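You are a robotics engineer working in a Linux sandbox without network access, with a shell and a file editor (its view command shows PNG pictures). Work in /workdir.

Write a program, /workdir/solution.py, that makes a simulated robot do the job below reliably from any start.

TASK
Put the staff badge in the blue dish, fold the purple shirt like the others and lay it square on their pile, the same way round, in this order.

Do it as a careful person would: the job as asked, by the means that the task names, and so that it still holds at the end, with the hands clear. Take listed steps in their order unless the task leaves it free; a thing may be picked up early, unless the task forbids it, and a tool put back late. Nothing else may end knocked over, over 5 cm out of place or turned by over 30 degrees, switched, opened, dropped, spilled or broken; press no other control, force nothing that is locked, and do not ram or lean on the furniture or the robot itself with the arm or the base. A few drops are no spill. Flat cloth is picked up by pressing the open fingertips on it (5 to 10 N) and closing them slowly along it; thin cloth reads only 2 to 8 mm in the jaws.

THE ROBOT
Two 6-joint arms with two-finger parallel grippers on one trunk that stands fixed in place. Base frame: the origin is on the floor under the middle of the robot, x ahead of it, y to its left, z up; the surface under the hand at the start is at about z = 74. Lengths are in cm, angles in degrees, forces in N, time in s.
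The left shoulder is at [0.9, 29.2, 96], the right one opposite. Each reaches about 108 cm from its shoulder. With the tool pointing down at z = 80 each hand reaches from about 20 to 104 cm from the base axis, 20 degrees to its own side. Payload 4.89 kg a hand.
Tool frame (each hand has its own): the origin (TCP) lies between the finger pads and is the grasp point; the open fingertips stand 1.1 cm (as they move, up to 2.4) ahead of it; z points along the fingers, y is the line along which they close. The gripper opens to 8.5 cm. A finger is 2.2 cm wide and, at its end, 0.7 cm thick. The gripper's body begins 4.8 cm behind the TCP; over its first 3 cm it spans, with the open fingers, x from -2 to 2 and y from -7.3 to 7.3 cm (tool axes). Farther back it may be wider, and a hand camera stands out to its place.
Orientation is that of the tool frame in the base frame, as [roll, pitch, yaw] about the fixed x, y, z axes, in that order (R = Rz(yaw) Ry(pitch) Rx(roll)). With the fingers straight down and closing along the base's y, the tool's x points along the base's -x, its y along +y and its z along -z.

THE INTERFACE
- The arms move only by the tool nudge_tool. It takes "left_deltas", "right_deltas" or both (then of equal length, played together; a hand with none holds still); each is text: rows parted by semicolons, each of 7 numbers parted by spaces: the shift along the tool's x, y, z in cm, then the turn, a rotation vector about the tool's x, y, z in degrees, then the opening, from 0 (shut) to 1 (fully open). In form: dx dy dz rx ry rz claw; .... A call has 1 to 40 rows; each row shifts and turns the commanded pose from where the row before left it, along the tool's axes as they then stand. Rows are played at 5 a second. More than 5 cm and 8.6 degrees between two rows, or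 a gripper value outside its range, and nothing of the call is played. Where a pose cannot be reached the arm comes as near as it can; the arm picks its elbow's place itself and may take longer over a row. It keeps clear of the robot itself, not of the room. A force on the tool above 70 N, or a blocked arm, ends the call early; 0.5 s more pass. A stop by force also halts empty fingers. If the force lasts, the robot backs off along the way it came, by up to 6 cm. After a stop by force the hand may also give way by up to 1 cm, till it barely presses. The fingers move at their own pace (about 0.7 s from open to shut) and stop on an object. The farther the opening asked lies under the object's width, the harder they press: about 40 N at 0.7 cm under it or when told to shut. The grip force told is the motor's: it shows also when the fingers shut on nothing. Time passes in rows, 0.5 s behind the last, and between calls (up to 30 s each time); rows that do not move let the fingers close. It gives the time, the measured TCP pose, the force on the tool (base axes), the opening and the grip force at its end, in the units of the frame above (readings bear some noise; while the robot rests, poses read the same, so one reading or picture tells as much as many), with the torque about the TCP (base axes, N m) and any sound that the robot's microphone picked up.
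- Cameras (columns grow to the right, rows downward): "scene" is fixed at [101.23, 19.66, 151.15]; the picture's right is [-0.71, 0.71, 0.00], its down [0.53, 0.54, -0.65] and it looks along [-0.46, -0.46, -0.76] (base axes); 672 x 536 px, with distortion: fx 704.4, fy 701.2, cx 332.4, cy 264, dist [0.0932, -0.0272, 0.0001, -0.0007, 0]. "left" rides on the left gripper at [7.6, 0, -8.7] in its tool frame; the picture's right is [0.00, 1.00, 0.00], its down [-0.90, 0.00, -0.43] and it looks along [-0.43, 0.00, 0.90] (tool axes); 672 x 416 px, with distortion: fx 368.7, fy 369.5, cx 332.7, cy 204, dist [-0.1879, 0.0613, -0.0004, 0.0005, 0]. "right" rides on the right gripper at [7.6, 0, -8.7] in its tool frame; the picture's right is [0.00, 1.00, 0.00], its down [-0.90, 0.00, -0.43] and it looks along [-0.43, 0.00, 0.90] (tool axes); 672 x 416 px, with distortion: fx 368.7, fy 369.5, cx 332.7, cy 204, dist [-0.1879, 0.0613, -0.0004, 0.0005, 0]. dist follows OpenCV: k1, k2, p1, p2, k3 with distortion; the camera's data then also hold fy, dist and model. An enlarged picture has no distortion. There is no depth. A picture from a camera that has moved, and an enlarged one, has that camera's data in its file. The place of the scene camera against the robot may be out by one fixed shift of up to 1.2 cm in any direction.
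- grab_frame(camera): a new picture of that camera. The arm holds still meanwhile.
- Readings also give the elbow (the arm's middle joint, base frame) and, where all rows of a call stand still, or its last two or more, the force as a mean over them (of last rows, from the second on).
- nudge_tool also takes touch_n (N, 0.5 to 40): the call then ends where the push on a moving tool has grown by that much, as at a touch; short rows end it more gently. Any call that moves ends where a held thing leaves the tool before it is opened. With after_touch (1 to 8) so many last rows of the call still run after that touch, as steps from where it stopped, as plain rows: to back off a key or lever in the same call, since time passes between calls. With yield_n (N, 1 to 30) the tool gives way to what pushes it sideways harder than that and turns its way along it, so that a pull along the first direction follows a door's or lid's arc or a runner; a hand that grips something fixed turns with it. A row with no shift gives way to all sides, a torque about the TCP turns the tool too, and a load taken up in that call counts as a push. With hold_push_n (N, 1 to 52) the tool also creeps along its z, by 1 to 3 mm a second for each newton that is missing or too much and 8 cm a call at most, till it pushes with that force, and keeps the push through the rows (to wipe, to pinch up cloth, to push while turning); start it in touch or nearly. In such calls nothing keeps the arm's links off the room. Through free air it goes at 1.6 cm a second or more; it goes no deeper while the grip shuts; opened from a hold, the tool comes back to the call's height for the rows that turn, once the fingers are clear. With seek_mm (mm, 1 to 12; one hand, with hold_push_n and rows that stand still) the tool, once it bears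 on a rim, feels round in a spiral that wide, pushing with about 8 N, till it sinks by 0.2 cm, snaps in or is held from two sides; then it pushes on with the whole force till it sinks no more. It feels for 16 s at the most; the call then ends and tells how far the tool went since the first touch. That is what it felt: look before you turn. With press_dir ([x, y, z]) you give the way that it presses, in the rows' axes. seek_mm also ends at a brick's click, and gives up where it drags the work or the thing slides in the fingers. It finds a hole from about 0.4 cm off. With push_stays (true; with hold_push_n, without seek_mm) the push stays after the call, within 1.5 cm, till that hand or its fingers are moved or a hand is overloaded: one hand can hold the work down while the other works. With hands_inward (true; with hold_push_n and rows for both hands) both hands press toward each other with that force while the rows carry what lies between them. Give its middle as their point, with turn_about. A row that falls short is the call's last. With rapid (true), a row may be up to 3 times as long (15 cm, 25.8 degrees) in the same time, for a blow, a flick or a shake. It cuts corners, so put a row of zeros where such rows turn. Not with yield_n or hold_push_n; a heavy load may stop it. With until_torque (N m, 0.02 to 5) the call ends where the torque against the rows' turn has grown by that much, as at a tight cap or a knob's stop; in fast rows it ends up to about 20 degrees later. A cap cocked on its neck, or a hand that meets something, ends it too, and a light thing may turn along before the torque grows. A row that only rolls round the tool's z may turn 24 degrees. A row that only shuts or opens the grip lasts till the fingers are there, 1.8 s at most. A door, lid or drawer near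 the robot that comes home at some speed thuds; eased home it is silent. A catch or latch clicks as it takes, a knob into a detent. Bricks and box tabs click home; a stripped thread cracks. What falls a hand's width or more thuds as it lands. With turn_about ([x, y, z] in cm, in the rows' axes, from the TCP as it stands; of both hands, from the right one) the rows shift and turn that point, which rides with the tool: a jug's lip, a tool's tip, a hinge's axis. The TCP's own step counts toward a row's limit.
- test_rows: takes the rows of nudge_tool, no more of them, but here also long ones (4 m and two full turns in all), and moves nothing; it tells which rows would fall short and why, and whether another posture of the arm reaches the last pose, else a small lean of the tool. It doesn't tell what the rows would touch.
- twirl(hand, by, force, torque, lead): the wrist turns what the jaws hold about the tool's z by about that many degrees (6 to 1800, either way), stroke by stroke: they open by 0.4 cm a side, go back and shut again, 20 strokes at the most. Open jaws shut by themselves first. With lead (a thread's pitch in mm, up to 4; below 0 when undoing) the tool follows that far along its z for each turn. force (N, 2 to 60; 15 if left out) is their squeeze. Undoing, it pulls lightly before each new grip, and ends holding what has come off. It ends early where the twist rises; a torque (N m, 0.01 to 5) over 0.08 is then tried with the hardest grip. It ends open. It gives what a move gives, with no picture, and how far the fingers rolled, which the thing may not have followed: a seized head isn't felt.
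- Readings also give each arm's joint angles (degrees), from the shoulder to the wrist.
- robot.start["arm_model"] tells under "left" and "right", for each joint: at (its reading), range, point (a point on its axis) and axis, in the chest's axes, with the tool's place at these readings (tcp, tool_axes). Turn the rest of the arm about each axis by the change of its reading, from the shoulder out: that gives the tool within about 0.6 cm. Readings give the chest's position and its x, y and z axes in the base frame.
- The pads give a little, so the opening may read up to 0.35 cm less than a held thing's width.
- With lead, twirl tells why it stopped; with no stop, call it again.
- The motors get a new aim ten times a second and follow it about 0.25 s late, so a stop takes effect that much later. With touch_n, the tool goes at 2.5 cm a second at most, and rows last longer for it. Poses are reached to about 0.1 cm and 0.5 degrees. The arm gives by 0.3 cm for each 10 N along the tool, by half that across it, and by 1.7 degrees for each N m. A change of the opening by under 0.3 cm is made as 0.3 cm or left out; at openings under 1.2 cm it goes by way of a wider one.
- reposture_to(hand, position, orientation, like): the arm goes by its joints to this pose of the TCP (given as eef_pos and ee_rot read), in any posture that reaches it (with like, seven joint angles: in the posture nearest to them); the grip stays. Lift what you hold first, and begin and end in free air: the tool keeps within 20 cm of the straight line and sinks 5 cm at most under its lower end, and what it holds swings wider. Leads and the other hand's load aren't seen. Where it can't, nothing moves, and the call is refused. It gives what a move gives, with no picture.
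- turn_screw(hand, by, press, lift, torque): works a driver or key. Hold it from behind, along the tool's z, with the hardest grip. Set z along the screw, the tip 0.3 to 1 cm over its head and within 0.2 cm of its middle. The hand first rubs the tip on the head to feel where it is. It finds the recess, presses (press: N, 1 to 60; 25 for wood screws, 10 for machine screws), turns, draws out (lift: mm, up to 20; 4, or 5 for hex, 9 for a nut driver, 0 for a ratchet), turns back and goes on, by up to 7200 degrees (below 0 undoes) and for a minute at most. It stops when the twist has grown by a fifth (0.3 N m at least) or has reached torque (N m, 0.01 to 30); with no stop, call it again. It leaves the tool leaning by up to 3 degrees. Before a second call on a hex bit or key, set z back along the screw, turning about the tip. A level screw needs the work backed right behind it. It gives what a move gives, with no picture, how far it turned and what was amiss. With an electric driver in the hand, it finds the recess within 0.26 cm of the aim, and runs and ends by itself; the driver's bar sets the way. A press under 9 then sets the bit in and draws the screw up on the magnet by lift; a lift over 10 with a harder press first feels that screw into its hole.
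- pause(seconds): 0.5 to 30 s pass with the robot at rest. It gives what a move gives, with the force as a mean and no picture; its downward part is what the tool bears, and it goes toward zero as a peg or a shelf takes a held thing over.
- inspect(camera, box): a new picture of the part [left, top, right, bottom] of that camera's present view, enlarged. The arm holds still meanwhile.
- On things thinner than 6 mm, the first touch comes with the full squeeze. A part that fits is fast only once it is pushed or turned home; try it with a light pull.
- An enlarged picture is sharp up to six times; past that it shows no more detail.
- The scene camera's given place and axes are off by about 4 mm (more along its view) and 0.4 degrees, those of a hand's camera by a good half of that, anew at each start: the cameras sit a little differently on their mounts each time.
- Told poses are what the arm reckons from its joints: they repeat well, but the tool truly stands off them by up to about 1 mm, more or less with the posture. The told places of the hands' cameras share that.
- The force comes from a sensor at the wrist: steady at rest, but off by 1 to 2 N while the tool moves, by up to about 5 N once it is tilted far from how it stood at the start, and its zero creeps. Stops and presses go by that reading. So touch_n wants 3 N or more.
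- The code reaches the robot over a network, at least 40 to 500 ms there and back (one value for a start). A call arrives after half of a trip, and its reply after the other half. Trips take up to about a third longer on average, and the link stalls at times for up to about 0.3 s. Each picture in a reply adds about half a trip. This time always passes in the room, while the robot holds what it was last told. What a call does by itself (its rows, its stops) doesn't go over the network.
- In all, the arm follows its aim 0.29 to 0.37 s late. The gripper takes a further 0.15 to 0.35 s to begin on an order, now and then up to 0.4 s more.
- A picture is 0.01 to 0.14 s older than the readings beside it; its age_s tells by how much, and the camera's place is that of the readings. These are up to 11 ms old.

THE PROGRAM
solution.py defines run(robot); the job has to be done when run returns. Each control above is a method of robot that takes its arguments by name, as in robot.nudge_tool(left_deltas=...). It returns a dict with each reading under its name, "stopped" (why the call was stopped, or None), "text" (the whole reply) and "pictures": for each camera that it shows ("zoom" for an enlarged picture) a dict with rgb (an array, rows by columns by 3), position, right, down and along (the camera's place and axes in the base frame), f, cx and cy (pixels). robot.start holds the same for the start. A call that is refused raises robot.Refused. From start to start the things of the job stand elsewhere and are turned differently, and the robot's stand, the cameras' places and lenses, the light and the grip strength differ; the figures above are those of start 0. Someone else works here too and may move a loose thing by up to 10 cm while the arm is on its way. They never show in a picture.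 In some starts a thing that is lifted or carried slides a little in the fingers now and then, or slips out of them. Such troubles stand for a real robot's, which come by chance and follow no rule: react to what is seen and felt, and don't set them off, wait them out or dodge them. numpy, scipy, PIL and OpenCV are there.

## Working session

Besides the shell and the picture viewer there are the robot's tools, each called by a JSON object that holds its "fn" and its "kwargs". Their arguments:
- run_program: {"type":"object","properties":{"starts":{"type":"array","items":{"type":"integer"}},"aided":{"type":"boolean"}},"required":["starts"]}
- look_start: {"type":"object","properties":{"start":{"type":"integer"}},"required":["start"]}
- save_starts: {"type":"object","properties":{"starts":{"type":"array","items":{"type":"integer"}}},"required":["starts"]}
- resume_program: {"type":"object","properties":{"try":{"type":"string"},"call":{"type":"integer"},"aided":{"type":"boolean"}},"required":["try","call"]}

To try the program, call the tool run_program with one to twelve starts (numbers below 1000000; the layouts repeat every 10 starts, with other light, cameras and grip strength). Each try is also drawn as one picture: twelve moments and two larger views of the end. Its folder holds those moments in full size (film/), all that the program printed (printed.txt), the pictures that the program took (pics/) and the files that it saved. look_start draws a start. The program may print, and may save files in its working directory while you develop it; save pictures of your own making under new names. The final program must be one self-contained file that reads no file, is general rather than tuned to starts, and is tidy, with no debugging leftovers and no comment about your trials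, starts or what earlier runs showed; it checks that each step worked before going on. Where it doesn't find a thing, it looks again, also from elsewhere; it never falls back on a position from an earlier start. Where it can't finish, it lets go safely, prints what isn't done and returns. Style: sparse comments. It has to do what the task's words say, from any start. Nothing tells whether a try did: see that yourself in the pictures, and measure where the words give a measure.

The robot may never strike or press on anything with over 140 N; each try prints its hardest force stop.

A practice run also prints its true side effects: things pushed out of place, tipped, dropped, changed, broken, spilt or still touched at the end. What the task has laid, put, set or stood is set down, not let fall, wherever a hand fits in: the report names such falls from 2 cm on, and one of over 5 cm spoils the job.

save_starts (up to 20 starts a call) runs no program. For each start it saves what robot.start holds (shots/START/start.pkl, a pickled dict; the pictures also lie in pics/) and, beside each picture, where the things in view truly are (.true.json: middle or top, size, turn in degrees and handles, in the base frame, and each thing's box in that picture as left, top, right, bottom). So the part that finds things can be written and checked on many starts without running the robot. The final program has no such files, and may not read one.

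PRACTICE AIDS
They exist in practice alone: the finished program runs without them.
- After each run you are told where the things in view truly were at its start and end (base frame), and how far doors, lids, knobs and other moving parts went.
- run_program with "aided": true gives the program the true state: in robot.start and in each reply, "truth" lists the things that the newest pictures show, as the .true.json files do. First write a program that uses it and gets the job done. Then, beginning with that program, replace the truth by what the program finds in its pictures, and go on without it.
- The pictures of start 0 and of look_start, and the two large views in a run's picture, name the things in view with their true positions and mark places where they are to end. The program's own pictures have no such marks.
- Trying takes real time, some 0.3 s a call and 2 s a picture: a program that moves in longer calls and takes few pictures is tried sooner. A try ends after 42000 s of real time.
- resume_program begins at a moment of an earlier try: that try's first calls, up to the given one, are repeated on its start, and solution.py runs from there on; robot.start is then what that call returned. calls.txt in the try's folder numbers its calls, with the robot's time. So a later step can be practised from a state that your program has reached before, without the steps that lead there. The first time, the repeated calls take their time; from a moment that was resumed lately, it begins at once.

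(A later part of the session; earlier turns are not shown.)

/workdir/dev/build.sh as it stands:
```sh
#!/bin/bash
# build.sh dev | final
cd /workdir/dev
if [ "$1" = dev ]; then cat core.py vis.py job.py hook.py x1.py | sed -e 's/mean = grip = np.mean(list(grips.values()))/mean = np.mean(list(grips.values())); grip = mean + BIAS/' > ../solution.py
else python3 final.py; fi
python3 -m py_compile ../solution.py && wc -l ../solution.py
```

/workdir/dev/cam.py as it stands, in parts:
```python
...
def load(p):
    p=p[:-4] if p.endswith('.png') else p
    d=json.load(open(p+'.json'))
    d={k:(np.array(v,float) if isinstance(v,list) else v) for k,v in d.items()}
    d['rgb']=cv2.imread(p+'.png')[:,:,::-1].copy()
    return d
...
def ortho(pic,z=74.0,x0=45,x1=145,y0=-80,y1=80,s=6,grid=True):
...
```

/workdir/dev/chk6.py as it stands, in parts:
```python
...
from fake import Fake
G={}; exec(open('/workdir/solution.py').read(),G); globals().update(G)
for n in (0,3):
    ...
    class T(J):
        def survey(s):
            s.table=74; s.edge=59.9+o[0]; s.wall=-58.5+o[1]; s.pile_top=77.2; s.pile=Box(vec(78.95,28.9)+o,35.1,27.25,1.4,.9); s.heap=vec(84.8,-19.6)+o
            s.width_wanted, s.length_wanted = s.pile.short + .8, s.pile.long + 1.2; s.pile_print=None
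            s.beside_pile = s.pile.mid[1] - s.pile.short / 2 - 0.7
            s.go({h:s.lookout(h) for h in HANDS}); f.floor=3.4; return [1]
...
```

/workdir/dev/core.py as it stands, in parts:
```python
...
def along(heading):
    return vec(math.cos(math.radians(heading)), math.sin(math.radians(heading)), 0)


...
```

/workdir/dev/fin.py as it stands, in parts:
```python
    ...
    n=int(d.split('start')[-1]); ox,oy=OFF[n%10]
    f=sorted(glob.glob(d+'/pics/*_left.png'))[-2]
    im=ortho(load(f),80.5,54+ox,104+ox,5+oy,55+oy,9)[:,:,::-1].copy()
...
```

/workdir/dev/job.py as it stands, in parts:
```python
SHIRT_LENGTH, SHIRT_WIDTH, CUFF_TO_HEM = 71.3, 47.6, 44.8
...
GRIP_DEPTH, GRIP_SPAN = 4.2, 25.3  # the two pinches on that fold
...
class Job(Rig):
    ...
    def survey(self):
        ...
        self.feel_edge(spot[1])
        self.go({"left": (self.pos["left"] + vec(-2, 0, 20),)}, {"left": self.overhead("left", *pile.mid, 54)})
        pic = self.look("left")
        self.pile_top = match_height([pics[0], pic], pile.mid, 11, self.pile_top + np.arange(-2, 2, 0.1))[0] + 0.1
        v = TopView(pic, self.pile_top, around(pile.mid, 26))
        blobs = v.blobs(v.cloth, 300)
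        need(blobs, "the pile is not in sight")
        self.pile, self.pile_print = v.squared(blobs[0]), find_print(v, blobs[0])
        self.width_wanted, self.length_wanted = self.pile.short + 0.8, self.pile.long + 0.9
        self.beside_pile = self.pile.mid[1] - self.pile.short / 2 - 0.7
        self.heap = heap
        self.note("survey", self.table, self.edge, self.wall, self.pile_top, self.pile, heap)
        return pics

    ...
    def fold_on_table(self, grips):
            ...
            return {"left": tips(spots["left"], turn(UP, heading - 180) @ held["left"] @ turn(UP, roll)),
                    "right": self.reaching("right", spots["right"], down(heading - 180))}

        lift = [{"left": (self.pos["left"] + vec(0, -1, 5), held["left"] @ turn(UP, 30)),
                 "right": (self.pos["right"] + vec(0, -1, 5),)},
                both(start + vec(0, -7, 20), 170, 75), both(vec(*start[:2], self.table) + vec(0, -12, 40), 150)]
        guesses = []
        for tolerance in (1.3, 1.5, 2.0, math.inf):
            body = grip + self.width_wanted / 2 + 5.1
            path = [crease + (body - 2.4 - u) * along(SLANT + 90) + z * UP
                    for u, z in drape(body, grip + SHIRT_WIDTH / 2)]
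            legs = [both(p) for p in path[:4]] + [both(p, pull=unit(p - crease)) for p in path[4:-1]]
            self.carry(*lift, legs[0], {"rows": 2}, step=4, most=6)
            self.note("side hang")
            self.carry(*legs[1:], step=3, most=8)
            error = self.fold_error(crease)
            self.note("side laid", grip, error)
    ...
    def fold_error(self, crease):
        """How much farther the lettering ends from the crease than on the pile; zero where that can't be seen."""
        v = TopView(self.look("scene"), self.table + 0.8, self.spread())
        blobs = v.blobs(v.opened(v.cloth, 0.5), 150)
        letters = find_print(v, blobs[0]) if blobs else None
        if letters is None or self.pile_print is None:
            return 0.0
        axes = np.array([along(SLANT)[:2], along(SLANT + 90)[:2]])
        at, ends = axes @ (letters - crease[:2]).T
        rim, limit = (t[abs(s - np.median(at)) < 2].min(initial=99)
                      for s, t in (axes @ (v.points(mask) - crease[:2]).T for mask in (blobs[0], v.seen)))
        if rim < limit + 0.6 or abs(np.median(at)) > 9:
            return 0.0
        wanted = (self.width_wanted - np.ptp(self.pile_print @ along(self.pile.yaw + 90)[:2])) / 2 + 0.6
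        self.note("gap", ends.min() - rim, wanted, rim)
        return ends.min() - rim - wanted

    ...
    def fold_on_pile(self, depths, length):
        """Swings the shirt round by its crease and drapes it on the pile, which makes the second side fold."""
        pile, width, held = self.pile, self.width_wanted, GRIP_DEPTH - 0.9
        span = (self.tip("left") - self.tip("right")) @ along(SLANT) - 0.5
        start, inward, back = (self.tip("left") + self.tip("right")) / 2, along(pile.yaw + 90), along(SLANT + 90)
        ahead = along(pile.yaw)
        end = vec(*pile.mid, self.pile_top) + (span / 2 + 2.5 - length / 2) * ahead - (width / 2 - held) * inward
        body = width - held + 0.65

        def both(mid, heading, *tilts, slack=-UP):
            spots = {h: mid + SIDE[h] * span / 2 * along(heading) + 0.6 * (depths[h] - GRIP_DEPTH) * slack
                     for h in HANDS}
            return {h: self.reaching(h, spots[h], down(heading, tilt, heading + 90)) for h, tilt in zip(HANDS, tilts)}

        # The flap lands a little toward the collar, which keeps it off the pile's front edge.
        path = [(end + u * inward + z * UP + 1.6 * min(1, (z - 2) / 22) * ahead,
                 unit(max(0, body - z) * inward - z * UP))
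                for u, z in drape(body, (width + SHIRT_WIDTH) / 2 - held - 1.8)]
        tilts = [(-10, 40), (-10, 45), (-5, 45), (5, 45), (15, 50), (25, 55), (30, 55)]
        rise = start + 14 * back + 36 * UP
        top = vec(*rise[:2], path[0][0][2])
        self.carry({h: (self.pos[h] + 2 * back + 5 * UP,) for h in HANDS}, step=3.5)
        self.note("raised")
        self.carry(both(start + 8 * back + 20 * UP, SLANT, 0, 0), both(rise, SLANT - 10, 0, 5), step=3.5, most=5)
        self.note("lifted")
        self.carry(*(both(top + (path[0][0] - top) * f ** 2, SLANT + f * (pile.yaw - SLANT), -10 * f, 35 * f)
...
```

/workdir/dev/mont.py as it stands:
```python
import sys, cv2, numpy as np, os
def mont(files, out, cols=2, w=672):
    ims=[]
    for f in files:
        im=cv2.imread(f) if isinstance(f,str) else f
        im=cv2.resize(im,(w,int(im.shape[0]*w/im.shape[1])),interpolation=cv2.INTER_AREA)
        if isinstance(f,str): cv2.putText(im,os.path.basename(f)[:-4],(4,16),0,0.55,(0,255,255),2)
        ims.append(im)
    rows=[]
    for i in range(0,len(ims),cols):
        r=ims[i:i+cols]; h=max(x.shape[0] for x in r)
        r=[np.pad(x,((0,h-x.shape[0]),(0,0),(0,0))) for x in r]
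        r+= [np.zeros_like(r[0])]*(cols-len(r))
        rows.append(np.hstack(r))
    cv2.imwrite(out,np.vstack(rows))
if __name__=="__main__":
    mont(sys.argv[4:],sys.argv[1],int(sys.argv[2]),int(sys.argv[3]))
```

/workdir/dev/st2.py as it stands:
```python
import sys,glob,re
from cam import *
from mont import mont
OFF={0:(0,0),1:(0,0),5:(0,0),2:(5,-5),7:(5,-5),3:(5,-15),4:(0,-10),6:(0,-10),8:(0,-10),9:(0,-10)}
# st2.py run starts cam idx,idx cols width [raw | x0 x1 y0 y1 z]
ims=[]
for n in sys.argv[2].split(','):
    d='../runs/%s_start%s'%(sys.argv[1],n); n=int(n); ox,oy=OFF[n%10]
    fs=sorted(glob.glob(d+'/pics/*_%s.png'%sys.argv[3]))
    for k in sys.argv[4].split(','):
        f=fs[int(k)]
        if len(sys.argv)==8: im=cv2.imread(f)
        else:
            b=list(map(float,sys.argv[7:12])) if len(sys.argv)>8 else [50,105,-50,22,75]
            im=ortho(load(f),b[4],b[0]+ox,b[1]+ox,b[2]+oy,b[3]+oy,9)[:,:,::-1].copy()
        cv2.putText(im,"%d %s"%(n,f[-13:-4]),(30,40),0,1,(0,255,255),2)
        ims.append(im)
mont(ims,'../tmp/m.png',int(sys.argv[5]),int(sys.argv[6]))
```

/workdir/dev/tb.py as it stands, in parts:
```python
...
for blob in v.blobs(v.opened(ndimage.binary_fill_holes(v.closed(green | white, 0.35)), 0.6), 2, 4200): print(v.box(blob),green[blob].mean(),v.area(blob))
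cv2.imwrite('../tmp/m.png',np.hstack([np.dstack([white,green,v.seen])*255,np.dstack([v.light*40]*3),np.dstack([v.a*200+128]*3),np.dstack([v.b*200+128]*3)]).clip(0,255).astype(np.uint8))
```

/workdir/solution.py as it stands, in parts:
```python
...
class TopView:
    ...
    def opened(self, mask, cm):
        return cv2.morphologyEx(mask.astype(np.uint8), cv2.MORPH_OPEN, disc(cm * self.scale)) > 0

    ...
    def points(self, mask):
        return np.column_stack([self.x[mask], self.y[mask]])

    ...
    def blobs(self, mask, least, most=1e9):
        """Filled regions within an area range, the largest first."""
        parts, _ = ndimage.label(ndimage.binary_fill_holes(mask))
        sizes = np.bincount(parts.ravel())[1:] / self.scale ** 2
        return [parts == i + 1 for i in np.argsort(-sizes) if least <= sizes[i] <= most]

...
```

View /workdir/tmp/m.png

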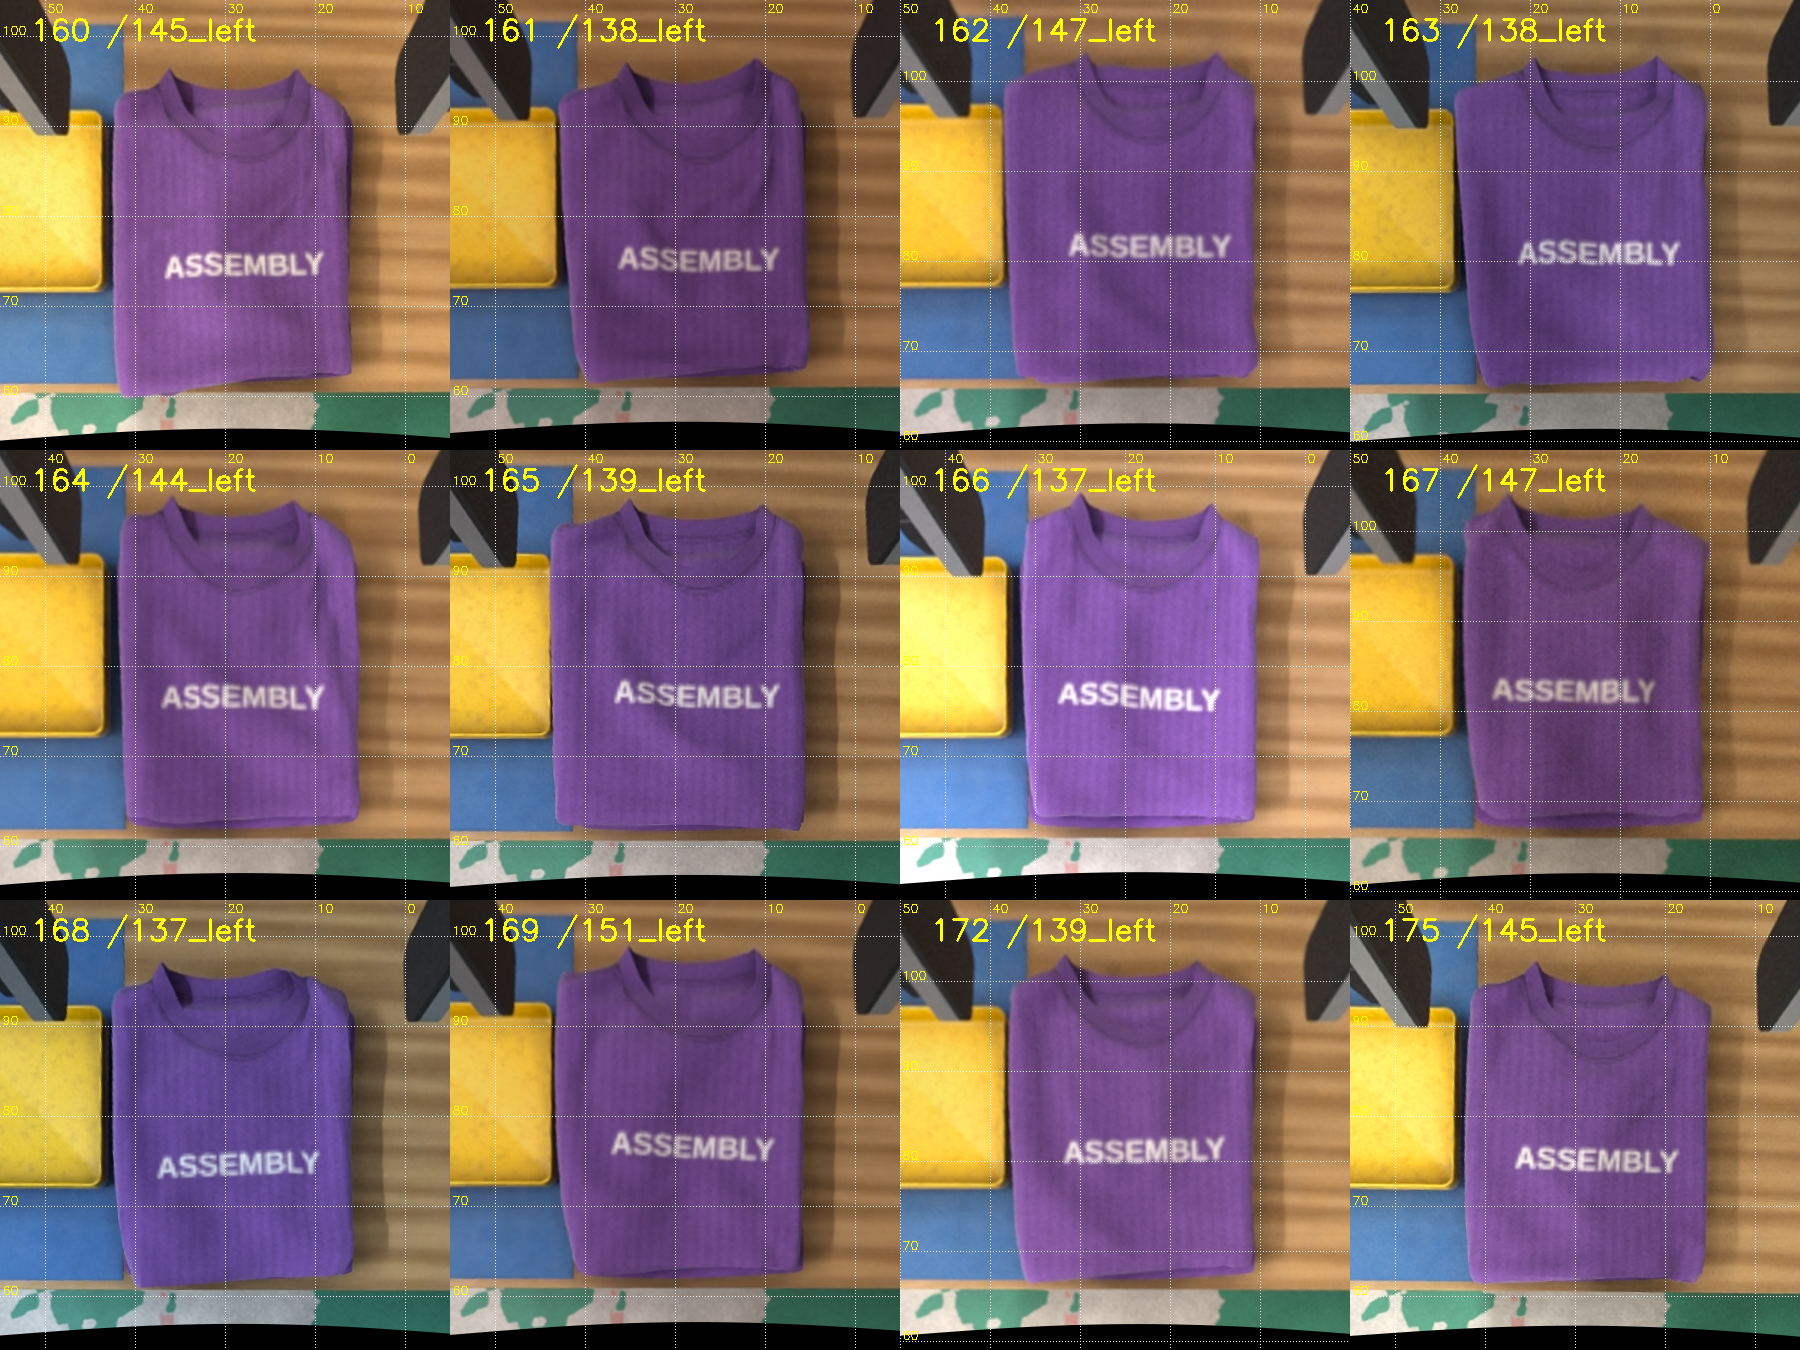

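```bash
cd /workdir/dev; cat cam.py | head -40; ls ../runs/028_start166/pics/*left.png | head -8; cat ../runs/028_start166/calls.txt | head -14; python3 - <<'E'
import json,glob
for f in sorted(glob.glob('/workdir/shots/0/*.true.json')+glob.glob('/workdir/shots/0/pics/*.true.json')):
    for t in (json.load(open(f)) if isinstance(json.load(open(f)),list) else json.load(open(f)).get('things',[])):
        if 'folded' in t['name']: print(f[-25:],t)
E
```

```text
import json, cv2, numpy as np
def load(p):
    p=p[:-4] if p.endswith('.png') else p
    d=json.load(open(p+'.json'))
    d={k:(np.array(v,float) if isinstance(v,list) else v) for k,v in d.items()}
    d['rgb']=cv2.imread(p+'.png')[:,:,::-1].copy()
    return d
def project(pic,P):
    d=np.asarray(P,float)-pic['position']
    z=d@pic['along']; zz=np.maximum(z,1e-3)
    x=d@pic['right']/zz; y=d@pic['down']/zz
    r2=x*x+y*y
    ok=(z>0.5)&(r2<1.9)
    if 'dist' in pic:
        k1,k2,p1,p2,k3=pic['dist']
        f=1+k1*r2+k2*r2*r2+k3*r2**3
        x,y=x*f+2*p1*x*y+p2*(r2+2*x*x), y*f+p1*(r2+2*y*y)+2*p2*x*y
    u=pic['f']*x+pic['cx']; v=pic.get('fy',pic['f'])*y+pic['cy']
    return np.stack([np.where(ok,u,-1e3),np.where(ok,v,-1e3)],-1)
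def ortho(pic,z=74.0,x0=45,x1=145,y0=-80,y1=80,s=6,grid=True):
    xs=x1-(np.arange(int((x1-x0)*s))+.5)/s; ys=y1-(np.arange(int((y1-y0)*s))+.5)/s
    P=np.stack(np.broadcast_arrays(xs[:,None],ys[None,:],z),-1)
    uv=project(pic,P).astype(np.float32)
    im=cv2.remap(pic['rgb'],uv[...,0],uv[...,1],cv2.INTER_LINEAR)
    if grid:
        for x in range(int(np.ceil(x0/10))*10,int(x1)+1,10):
            r=int((x1-x)*s); im[r:r+1,::3]=(255,255,255); cv2.putText(im,str(x),(2,r-2),0,.4,(255,255,0),1)
        for y in range(int(np.ceil(y0/10))*10,int(y1)+1,10):
            c=int((y1-y)*s); im[::3,c:c+1]=(255,255,255); cv2.putText(im,str(y),(c+2,12),0,.4,(255,255,0),1)
    return im
../runs/028_start166/pics/000_left.png
../runs/028_start166/pics/002_left.png
../runs/028_start166/pics/013_left.png
../runs/028_start166/pics/044_left.png
../runs/028_start166/pics/046_left.png
../runs/028_start166/pics/049_left.png
../runs/028_start166/pics/051_left.png
../runs/028_start166/pics/066_left.png
1 2.6 s nudge_tool
2 2.7 s grab_frame
3 2.8 s grab_frame
4 6.8 s nudge_tool
5 9.9 s nudge_tool
6 12.3 s nudge_tool
7 15.6 s nudge_tool
8 16.5 s nudge_tool
9 20.5 s nudge_tool
10 20.6 s grab_frame
11 25.2 s nudge_tool
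12 26.2 s nudge_tool
13 26.3 s grab_frame
14 28.1 s nudge_tool
0/pics/000_left.true.json {'name': 'folded purple shirt', 'centre': [79.7, 28.9, 76.9], 'size': [28.6, 37.2, 2.0], 'yaw': -89.0, 'tilt': 0, 'foot_top_z': [76.0, 77.9], 'box': [385, 181, 639, 403]}
0/pics/000_left.true.json {'name': 'folded purple shirt', 'centre': [81.5, 28.2, 74.9], 'size': [28.6, 37.2, 2.0], 'yaw': -91.0, 'tilt': 0, 'foot_top_z': [73.6, 76.2], 'box': [377, 179, 554, 387]}
/pics/000_right.true.json {'name': 'folded purple shirt', 'centre': [79.7, 28.9, 76.9], 'size': [28.6, 37.2, 2.0], 'yaw': -89.0, 'tilt': 0, 'foot_top_z': [76.0, 77.9]}
/pics/000_right.true.json {'name': 'folded purple shirt', 'centre': [81.5, 28.2, 74.9], 'size': [28.6, 37.2, 2.0], 'yaw': -91.0, 'tilt': 0, 'foot_top_z': [73.6, 76.2], 'box': [670, 314, 679, 342]}
/pics/000_scene.true.json {'name': 'folded purple shirt', 'centre': [79.7, 28.9, 76.9], 'size': [28.6, 37.2, 2.0], 'yaw': -89.0, 'tilt': 0, 'foot_top_z': [76.0, 77.9], 'box': [546, 504, 626, 542]}
/pics/000_scene.true.json {'name': 'folded purple shirt', 'centre': [81.5, 28.2, 74.9], 'size': [28.6, 37.2, 2.0], 'yaw': -91.0, 'tilt': 0, 'foot_top_z': [73.6, 76.2]}
```

```bash
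cd /workdir/dev; cat > h2.py <<'E'
import sys,glob,re
from cam import *
from mont import mont
G={}; exec(open('/workdir/solution.py').read(),G)
OFF={0:(0,0),1:(0,0),5:(0,0),2:(5,-5),7:(5,-5),3:(5,-15),4:(0,-10),6:(0,-10),8:(0,-10),9:(0,-10)}
ims=[]
a=np.radians(1.0); A=np.array([[np.cos(a),np.sin(a)],[-np.sin(a),np.cos(a)]])
def outline(f,z,c):
    p=load(f); p['on_hand']=True
    v=G['TopView'](p,z,G['around'](c,26),8)
    b=v.blobs(v.opened(v.cloth,0.25),150)[0]
    s,t=A@(v.points(b)-c).T
    far=[s[abs(t-u)<.5].max(initial=-99) for u in (-11,0,11)]
    near=[s[abs(t-u)<.5].min(initial=99) for u in (-11,0,11)]
    rt=[t[abs(s-u)<.5].min(initial=99) for u in (-14,0,12)]
    lf=[t[abs(s-u)<.5].max(initial=-99) for u in (-14,0,12)]
    return (s.min(),s.max(),t.min(),t.max()),near,far,rt,lf,(v,b)
F=lambda x:' '.join('%5.1f'%k for k in x)
for n in sys.argv[2].split(','):
    d='../runs/%s_start%s'%(sys.argv[1],n); n=int(n); o=np.array(OFF[n%10]); c=np.array([79.7,28.9])+o
    fs=sorted(glob.glob(d+'/pics/*_left.png'))
    i0=[f for f in fs if int(f.split('/')[-1][:3])<20][-1]
    P=outline(i0,77.3,c); S=outline(fs[-1],79.6,c)
    print(n,'pile',F(P[0]),'| shirt',F(S[0]),'L %.1f W %.1f'%(S[0][1]-S[0][0],S[0][3]-S[0][2]),'| near',F(S[1]),'| far',F(S[2]),'| r',F(S[3]),'| l',F(S[4]))
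    if len(sys.argv)>3 and str(n) in sys.argv[3].split(','):
        for f,z in ((i0,77.3),(fs[-1],79.6)):
            im=ortho(load(f),z,c[0]-25,c[0]+25,c[1]-25,c[1]+25,12,False)[:,:,::-1].copy()
            for grow,col in ((0,(0,255,0)),(2.5,(0,0,255))):
                q=np.array([[sx*(18.6+grow),sy*(14.3+grow)] for sx,sy in ((1,1),(1,-1),(-1,-1),(-1,1))])@A
                cv2.polylines(im,[np.int32(np.c_[(25-q[:,1])*12,(25-q[:,0])*12])],True,col,1)
            cv2.putText(im,"%d"%n,(10,30),0,1,(0,255,255),2); ims.append(im)
if ims: mont(ims,'../tmp/m.png',2,600)
E
python3 h2.py 028 160,161,162,163,164,165,166,167,168,169,172,175 166,167
```

```text
160 pile -18.4  16.6 -14.1  14.2 | shirt -19.7  17.0 -13.4  14.2 L 36.7 W 27.6 | near -17.7 -18.1 -19.7 | far  14.1  14.8  14.8 | r -12.8 -13.0 -13.0 | l  13.8  14.0  13.4
161 pile -17.9  17.1 -14.6  13.8 | shirt -18.1  18.1 -13.8  14.2 L 36.2 W 28.0 | near -17.2 -17.6 -18.1 | far  16.4  15.5  15.2 | r -13.8 -13.6 -13.7 | l  12.8  13.9  14.2
162 pile -17.9  17.5 -14.5  14.2 | shirt -18.1  18.8 -13.8  14.7 L 37.0 W 28.5 | near -17.8 -17.7 -18.1 | far  17.6  17.4  17.2 | r -13.5 -13.4 -13.7 | l  14.0  14.5  14.6
163 pile -18.3  16.9 -14.5  14.0 | shirt -18.6  18.4 -14.3  14.4 L 36.9 W 28.7 | near -18.1 -18.3 -18.6 | far  16.6  16.6  16.1 | r -14.3 -13.9 -14.0 | l  12.6  14.1  14.4
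164 pile -18.0  17.4 -14.6  14.0 | shirt -17.8  19.6 -14.1  13.3 L 37.5 W 27.4 | near -17.4 -17.8 -17.3 | far  16.8  17.4  17.8 | r -13.8 -14.0 -13.8 | l  12.5  13.1  13.2
165 pile -18.2  17.4 -14.6  14.3 | shirt -18.2  19.2 -13.8  15.1 L 37.5 W 29.0 | near -18.1 -18.0 -17.6 | far  17.3  17.1  16.9 | r -13.4 -13.3 -13.7 | l  14.8  15.0  14.9
166 pile -18.0  17.0 -14.6  13.8 | shirt -17.8  20.0 -14.2  13.0 L 37.8 W 27.3 | near -17.3 -17.8 -17.2 | far  16.8  17.3  17.6 | r -13.4 -13.6 -14.2 | l  12.3  12.8  12.8
167 pile -18.0  17.0 -14.5  14.1 | shirt -17.8  19.8 -14.0  14.1 L 37.6 W 28.1 | near -17.3 -17.8 -17.2 | far  16.1  17.3  18.1 | r -13.0 -13.0 -13.8 | l  12.8  14.0  13.7
168 pile -18.2  17.1 -14.5  14.2 | shirt -18.7  17.9 -13.7  14.1 L 36.6 W 27.8 | near -17.7 -18.1 -18.7 | far  15.1  16.3  15.6 | r -13.3 -13.1 -13.6 | l  12.9  13.8  13.4
169 pile -18.0  17.5 -14.5  14.7 | shirt -17.8  19.5 -13.7  14.7 L 37.3 W 28.4 | near -17.3 -17.8 -17.3 | far  17.2  17.9  17.1 | r -13.0 -13.4 -13.7 | l  13.1  14.6  14.4
172 pile -18.1  17.0 -14.6  14.1 | shirt -18.1  18.6 -13.9  14.3 L 36.7 W 28.3 | near -17.6 -17.9 -18.1 | far  15.8  16.3  16.7 | r -13.1 -13.3 -13.7 | l  13.5  14.3  14.0
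175 pile -18.3  16.6 -14.6  13.7 | shirt -18.5  17.8 -14.3  13.8 L 36.3 W 28.2 | near -18.3 -18.0 -18.1 | far  14.8  15.4  15.6 | r -13.3 -13.6 -14.3 | l  13.4  13.8  12.8
```

View /workdir/tmp/m.png

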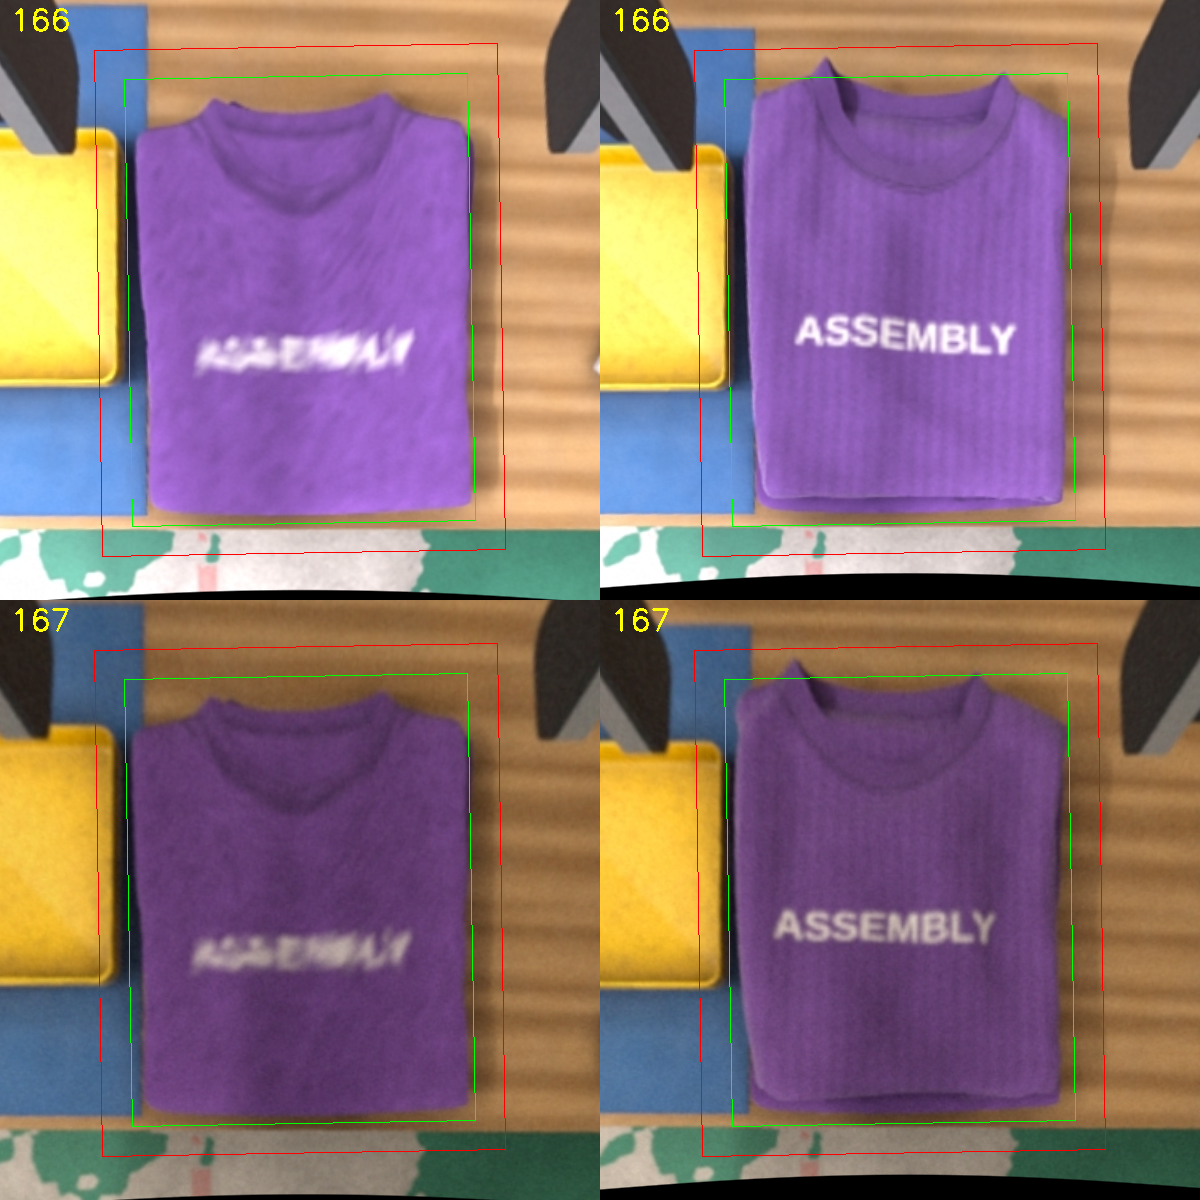

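```bash
cd /workdir/dev; python3 - <<'E'
s=open('job.py').read()
def rep(a,b):
    global s
    assert s.count(a)==1,(a,s.count(a))
    s=s.replace(a,b)
rep("self.pile.short + 0.8, self.pile.long + 0.9","self.pile.short + 1.4, self.pile.long + 0.9")
rep("body = grip + self.width_wanted / 2 + 5.1","body = grip + self.width_wanted / 2 + 5.6")
rep("along(self.pile.yaw + 90)[:2])) / 2 + 0.6","along(self.pile.yaw + 90)[:2])) / 2 + 1.2")
rep("self.width_wanted, GRIP_DEPTH - 0.9","self.width_wanted, GRIP_DEPTH - 1.1")
rep("(span / 2 + 2.5 - length / 2) * ahead","(span / 2 + 1.9 - length / 2) * ahead")
rep("1.6 * min(1, (z - 2) / 22) * ahead","1.9 * min(1, (z - 2) / 22) * ahead")
rep("(width + SHIRT_WIDTH) / 2 - held - 1.8)","(width + SHIRT_WIDTH) / 2 - held - 1.4)")
open('job.py','w').write(s)
E
sed -i 's/s.pile.short + .8/s.pile.short + 1.4/' chk5.py chk6.py; ./build.sh dev; timeout 550 python3 chk5.py 2>&1 | cut -c1-150 | grep -v '^$'
```

```text
1297 ../solution.py
141 273
145 272
146 271
    WARN #33 right row 20/21 m -0.7 (70.1 -59.3 135.4) (-29.7 -0.3 86.5 140.8 82.1 -5.6) spare 22.2 right -61.2
    WARN #36 right row 8/23 m -0.9 (77.1 -58.5 111.9) (-25.0 16.0 103.5 174.4 85.9 -2.9) spare 31.0 right -61.4
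    WARN #39 right row 13/14 m -0.8 (43.1 -39.8 92.2) (-11.1 -3.9 161.4 202.2 99.8 -98.2) spare 68.1 right -44.3
    WARN #48 right row 11/12 m -0.8 (43.1 -39.8 92.2) (-11.1 -3.9 161.4 202.2 99.8 -98.2) spare 68.1 right -44.3
    WARN #58 right row 5/6 m -1.5 (51.0 -44.4 81.8) (-37.5 50.7 156.8 256.0 60.1 -113.8) spare 64.9 right -62.0
147 273
148 272
    WARN #33 right row 20/21 m -0.7 (70.1 -59.3 135.4) (-29.7 -0.3 86.5 140.8 82.1 -5.6) spare 22.2 right -61.2
    WARN #36 right row 8/23 m -0.9 (77.1 -58.5 111.9) (-25.0 16.0 103.5 174.4 85.9 -2.9) spare 31.0 right -61.4
    WARN #39 right row 13/14 m -0.8 (43.1 -39.8 92.2) (-11.1 -3.9 161.4 202.2 99.8 -98.2) spare 68.1 right -44.3
    WARN #48 right row 11/12 m -0.8 (43.1 -39.8 92.2) (-11.1 -3.9 161.4 202.2 99.8 -98.2) spare 68.1 right -44.3
    WARN #58 right row 5/6 m -1.5 (51.0 -44.4 81.8) (-37.5 50.7 156.8 256.0 60.1 -113.8) spare 64.9 right -62.0
149 274
151 273
153 273
140 272
143 274
142 269
144 271
```

```bash
cd /workdir/dev; python3 st2.py 028 160,161,162,163,164,165,166,167,168,169,172,175 right -1 4 450 50 102 -38 18 76
```

```text
(no output)
```

View /workdir/tmp/m.png

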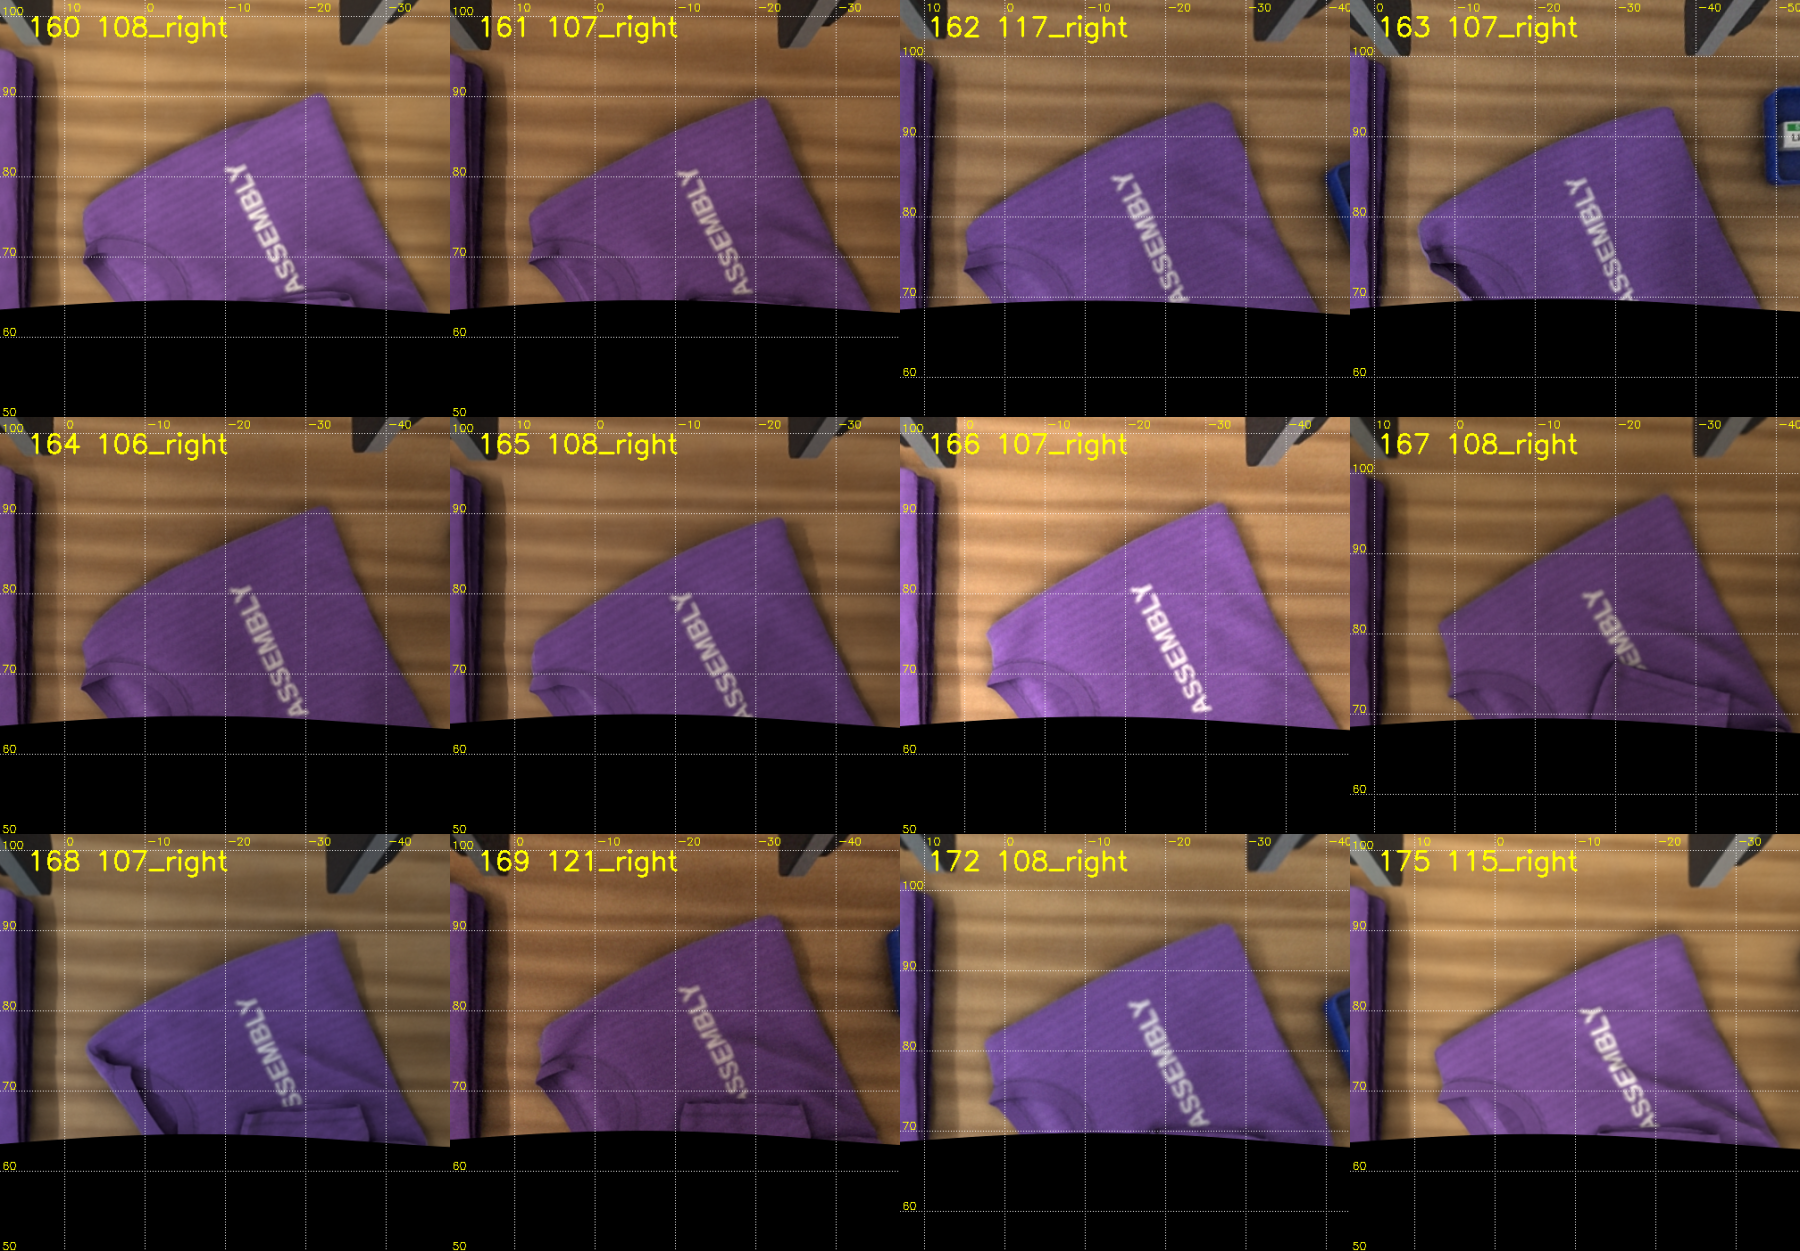

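```bash
cd /workdir/dev; ./build.sh final; awk 'length>120{print FILENAME": "FNR}' ../solution.py; timeout 500 python3 chk6.py | tail -3; cp ../solution.py solution_v029.py; cp job.py job_v029.py; diff solution_v028.py solution_v029.py | grep '^>'
```

```text
1149 ../solution.py
err 0.0
Done.
3 251.90000000000018
>         self.width_wanted, self.length_wanted = self.pile.short + 1.4, self.pile.long + 0.9
>             body = grip + self.width_wanted / 2 + 5.6
>         wanted = (self.width_wanted - np.ptp(self.pile_print @ along(self.pile.yaw + 90)[:2])) / 2 + 1.2
>         pile, width, held = self.pile, self.width_wanted, GRIP_DEPTH - 1.1
>         end = vec(*pile.mid, self.pile_top) + (span / 2 + 1.9 - length / 2) * ahead - (width / 2 - held) * inward
>         path = [(end + u * inward + z * UP + 1.9 * min(1, (z - 2) / 22) * ahead,
>                 for u, z in drape(body, (width + SHIRT_WIDTH) / 2 - held - 1.4)]
```

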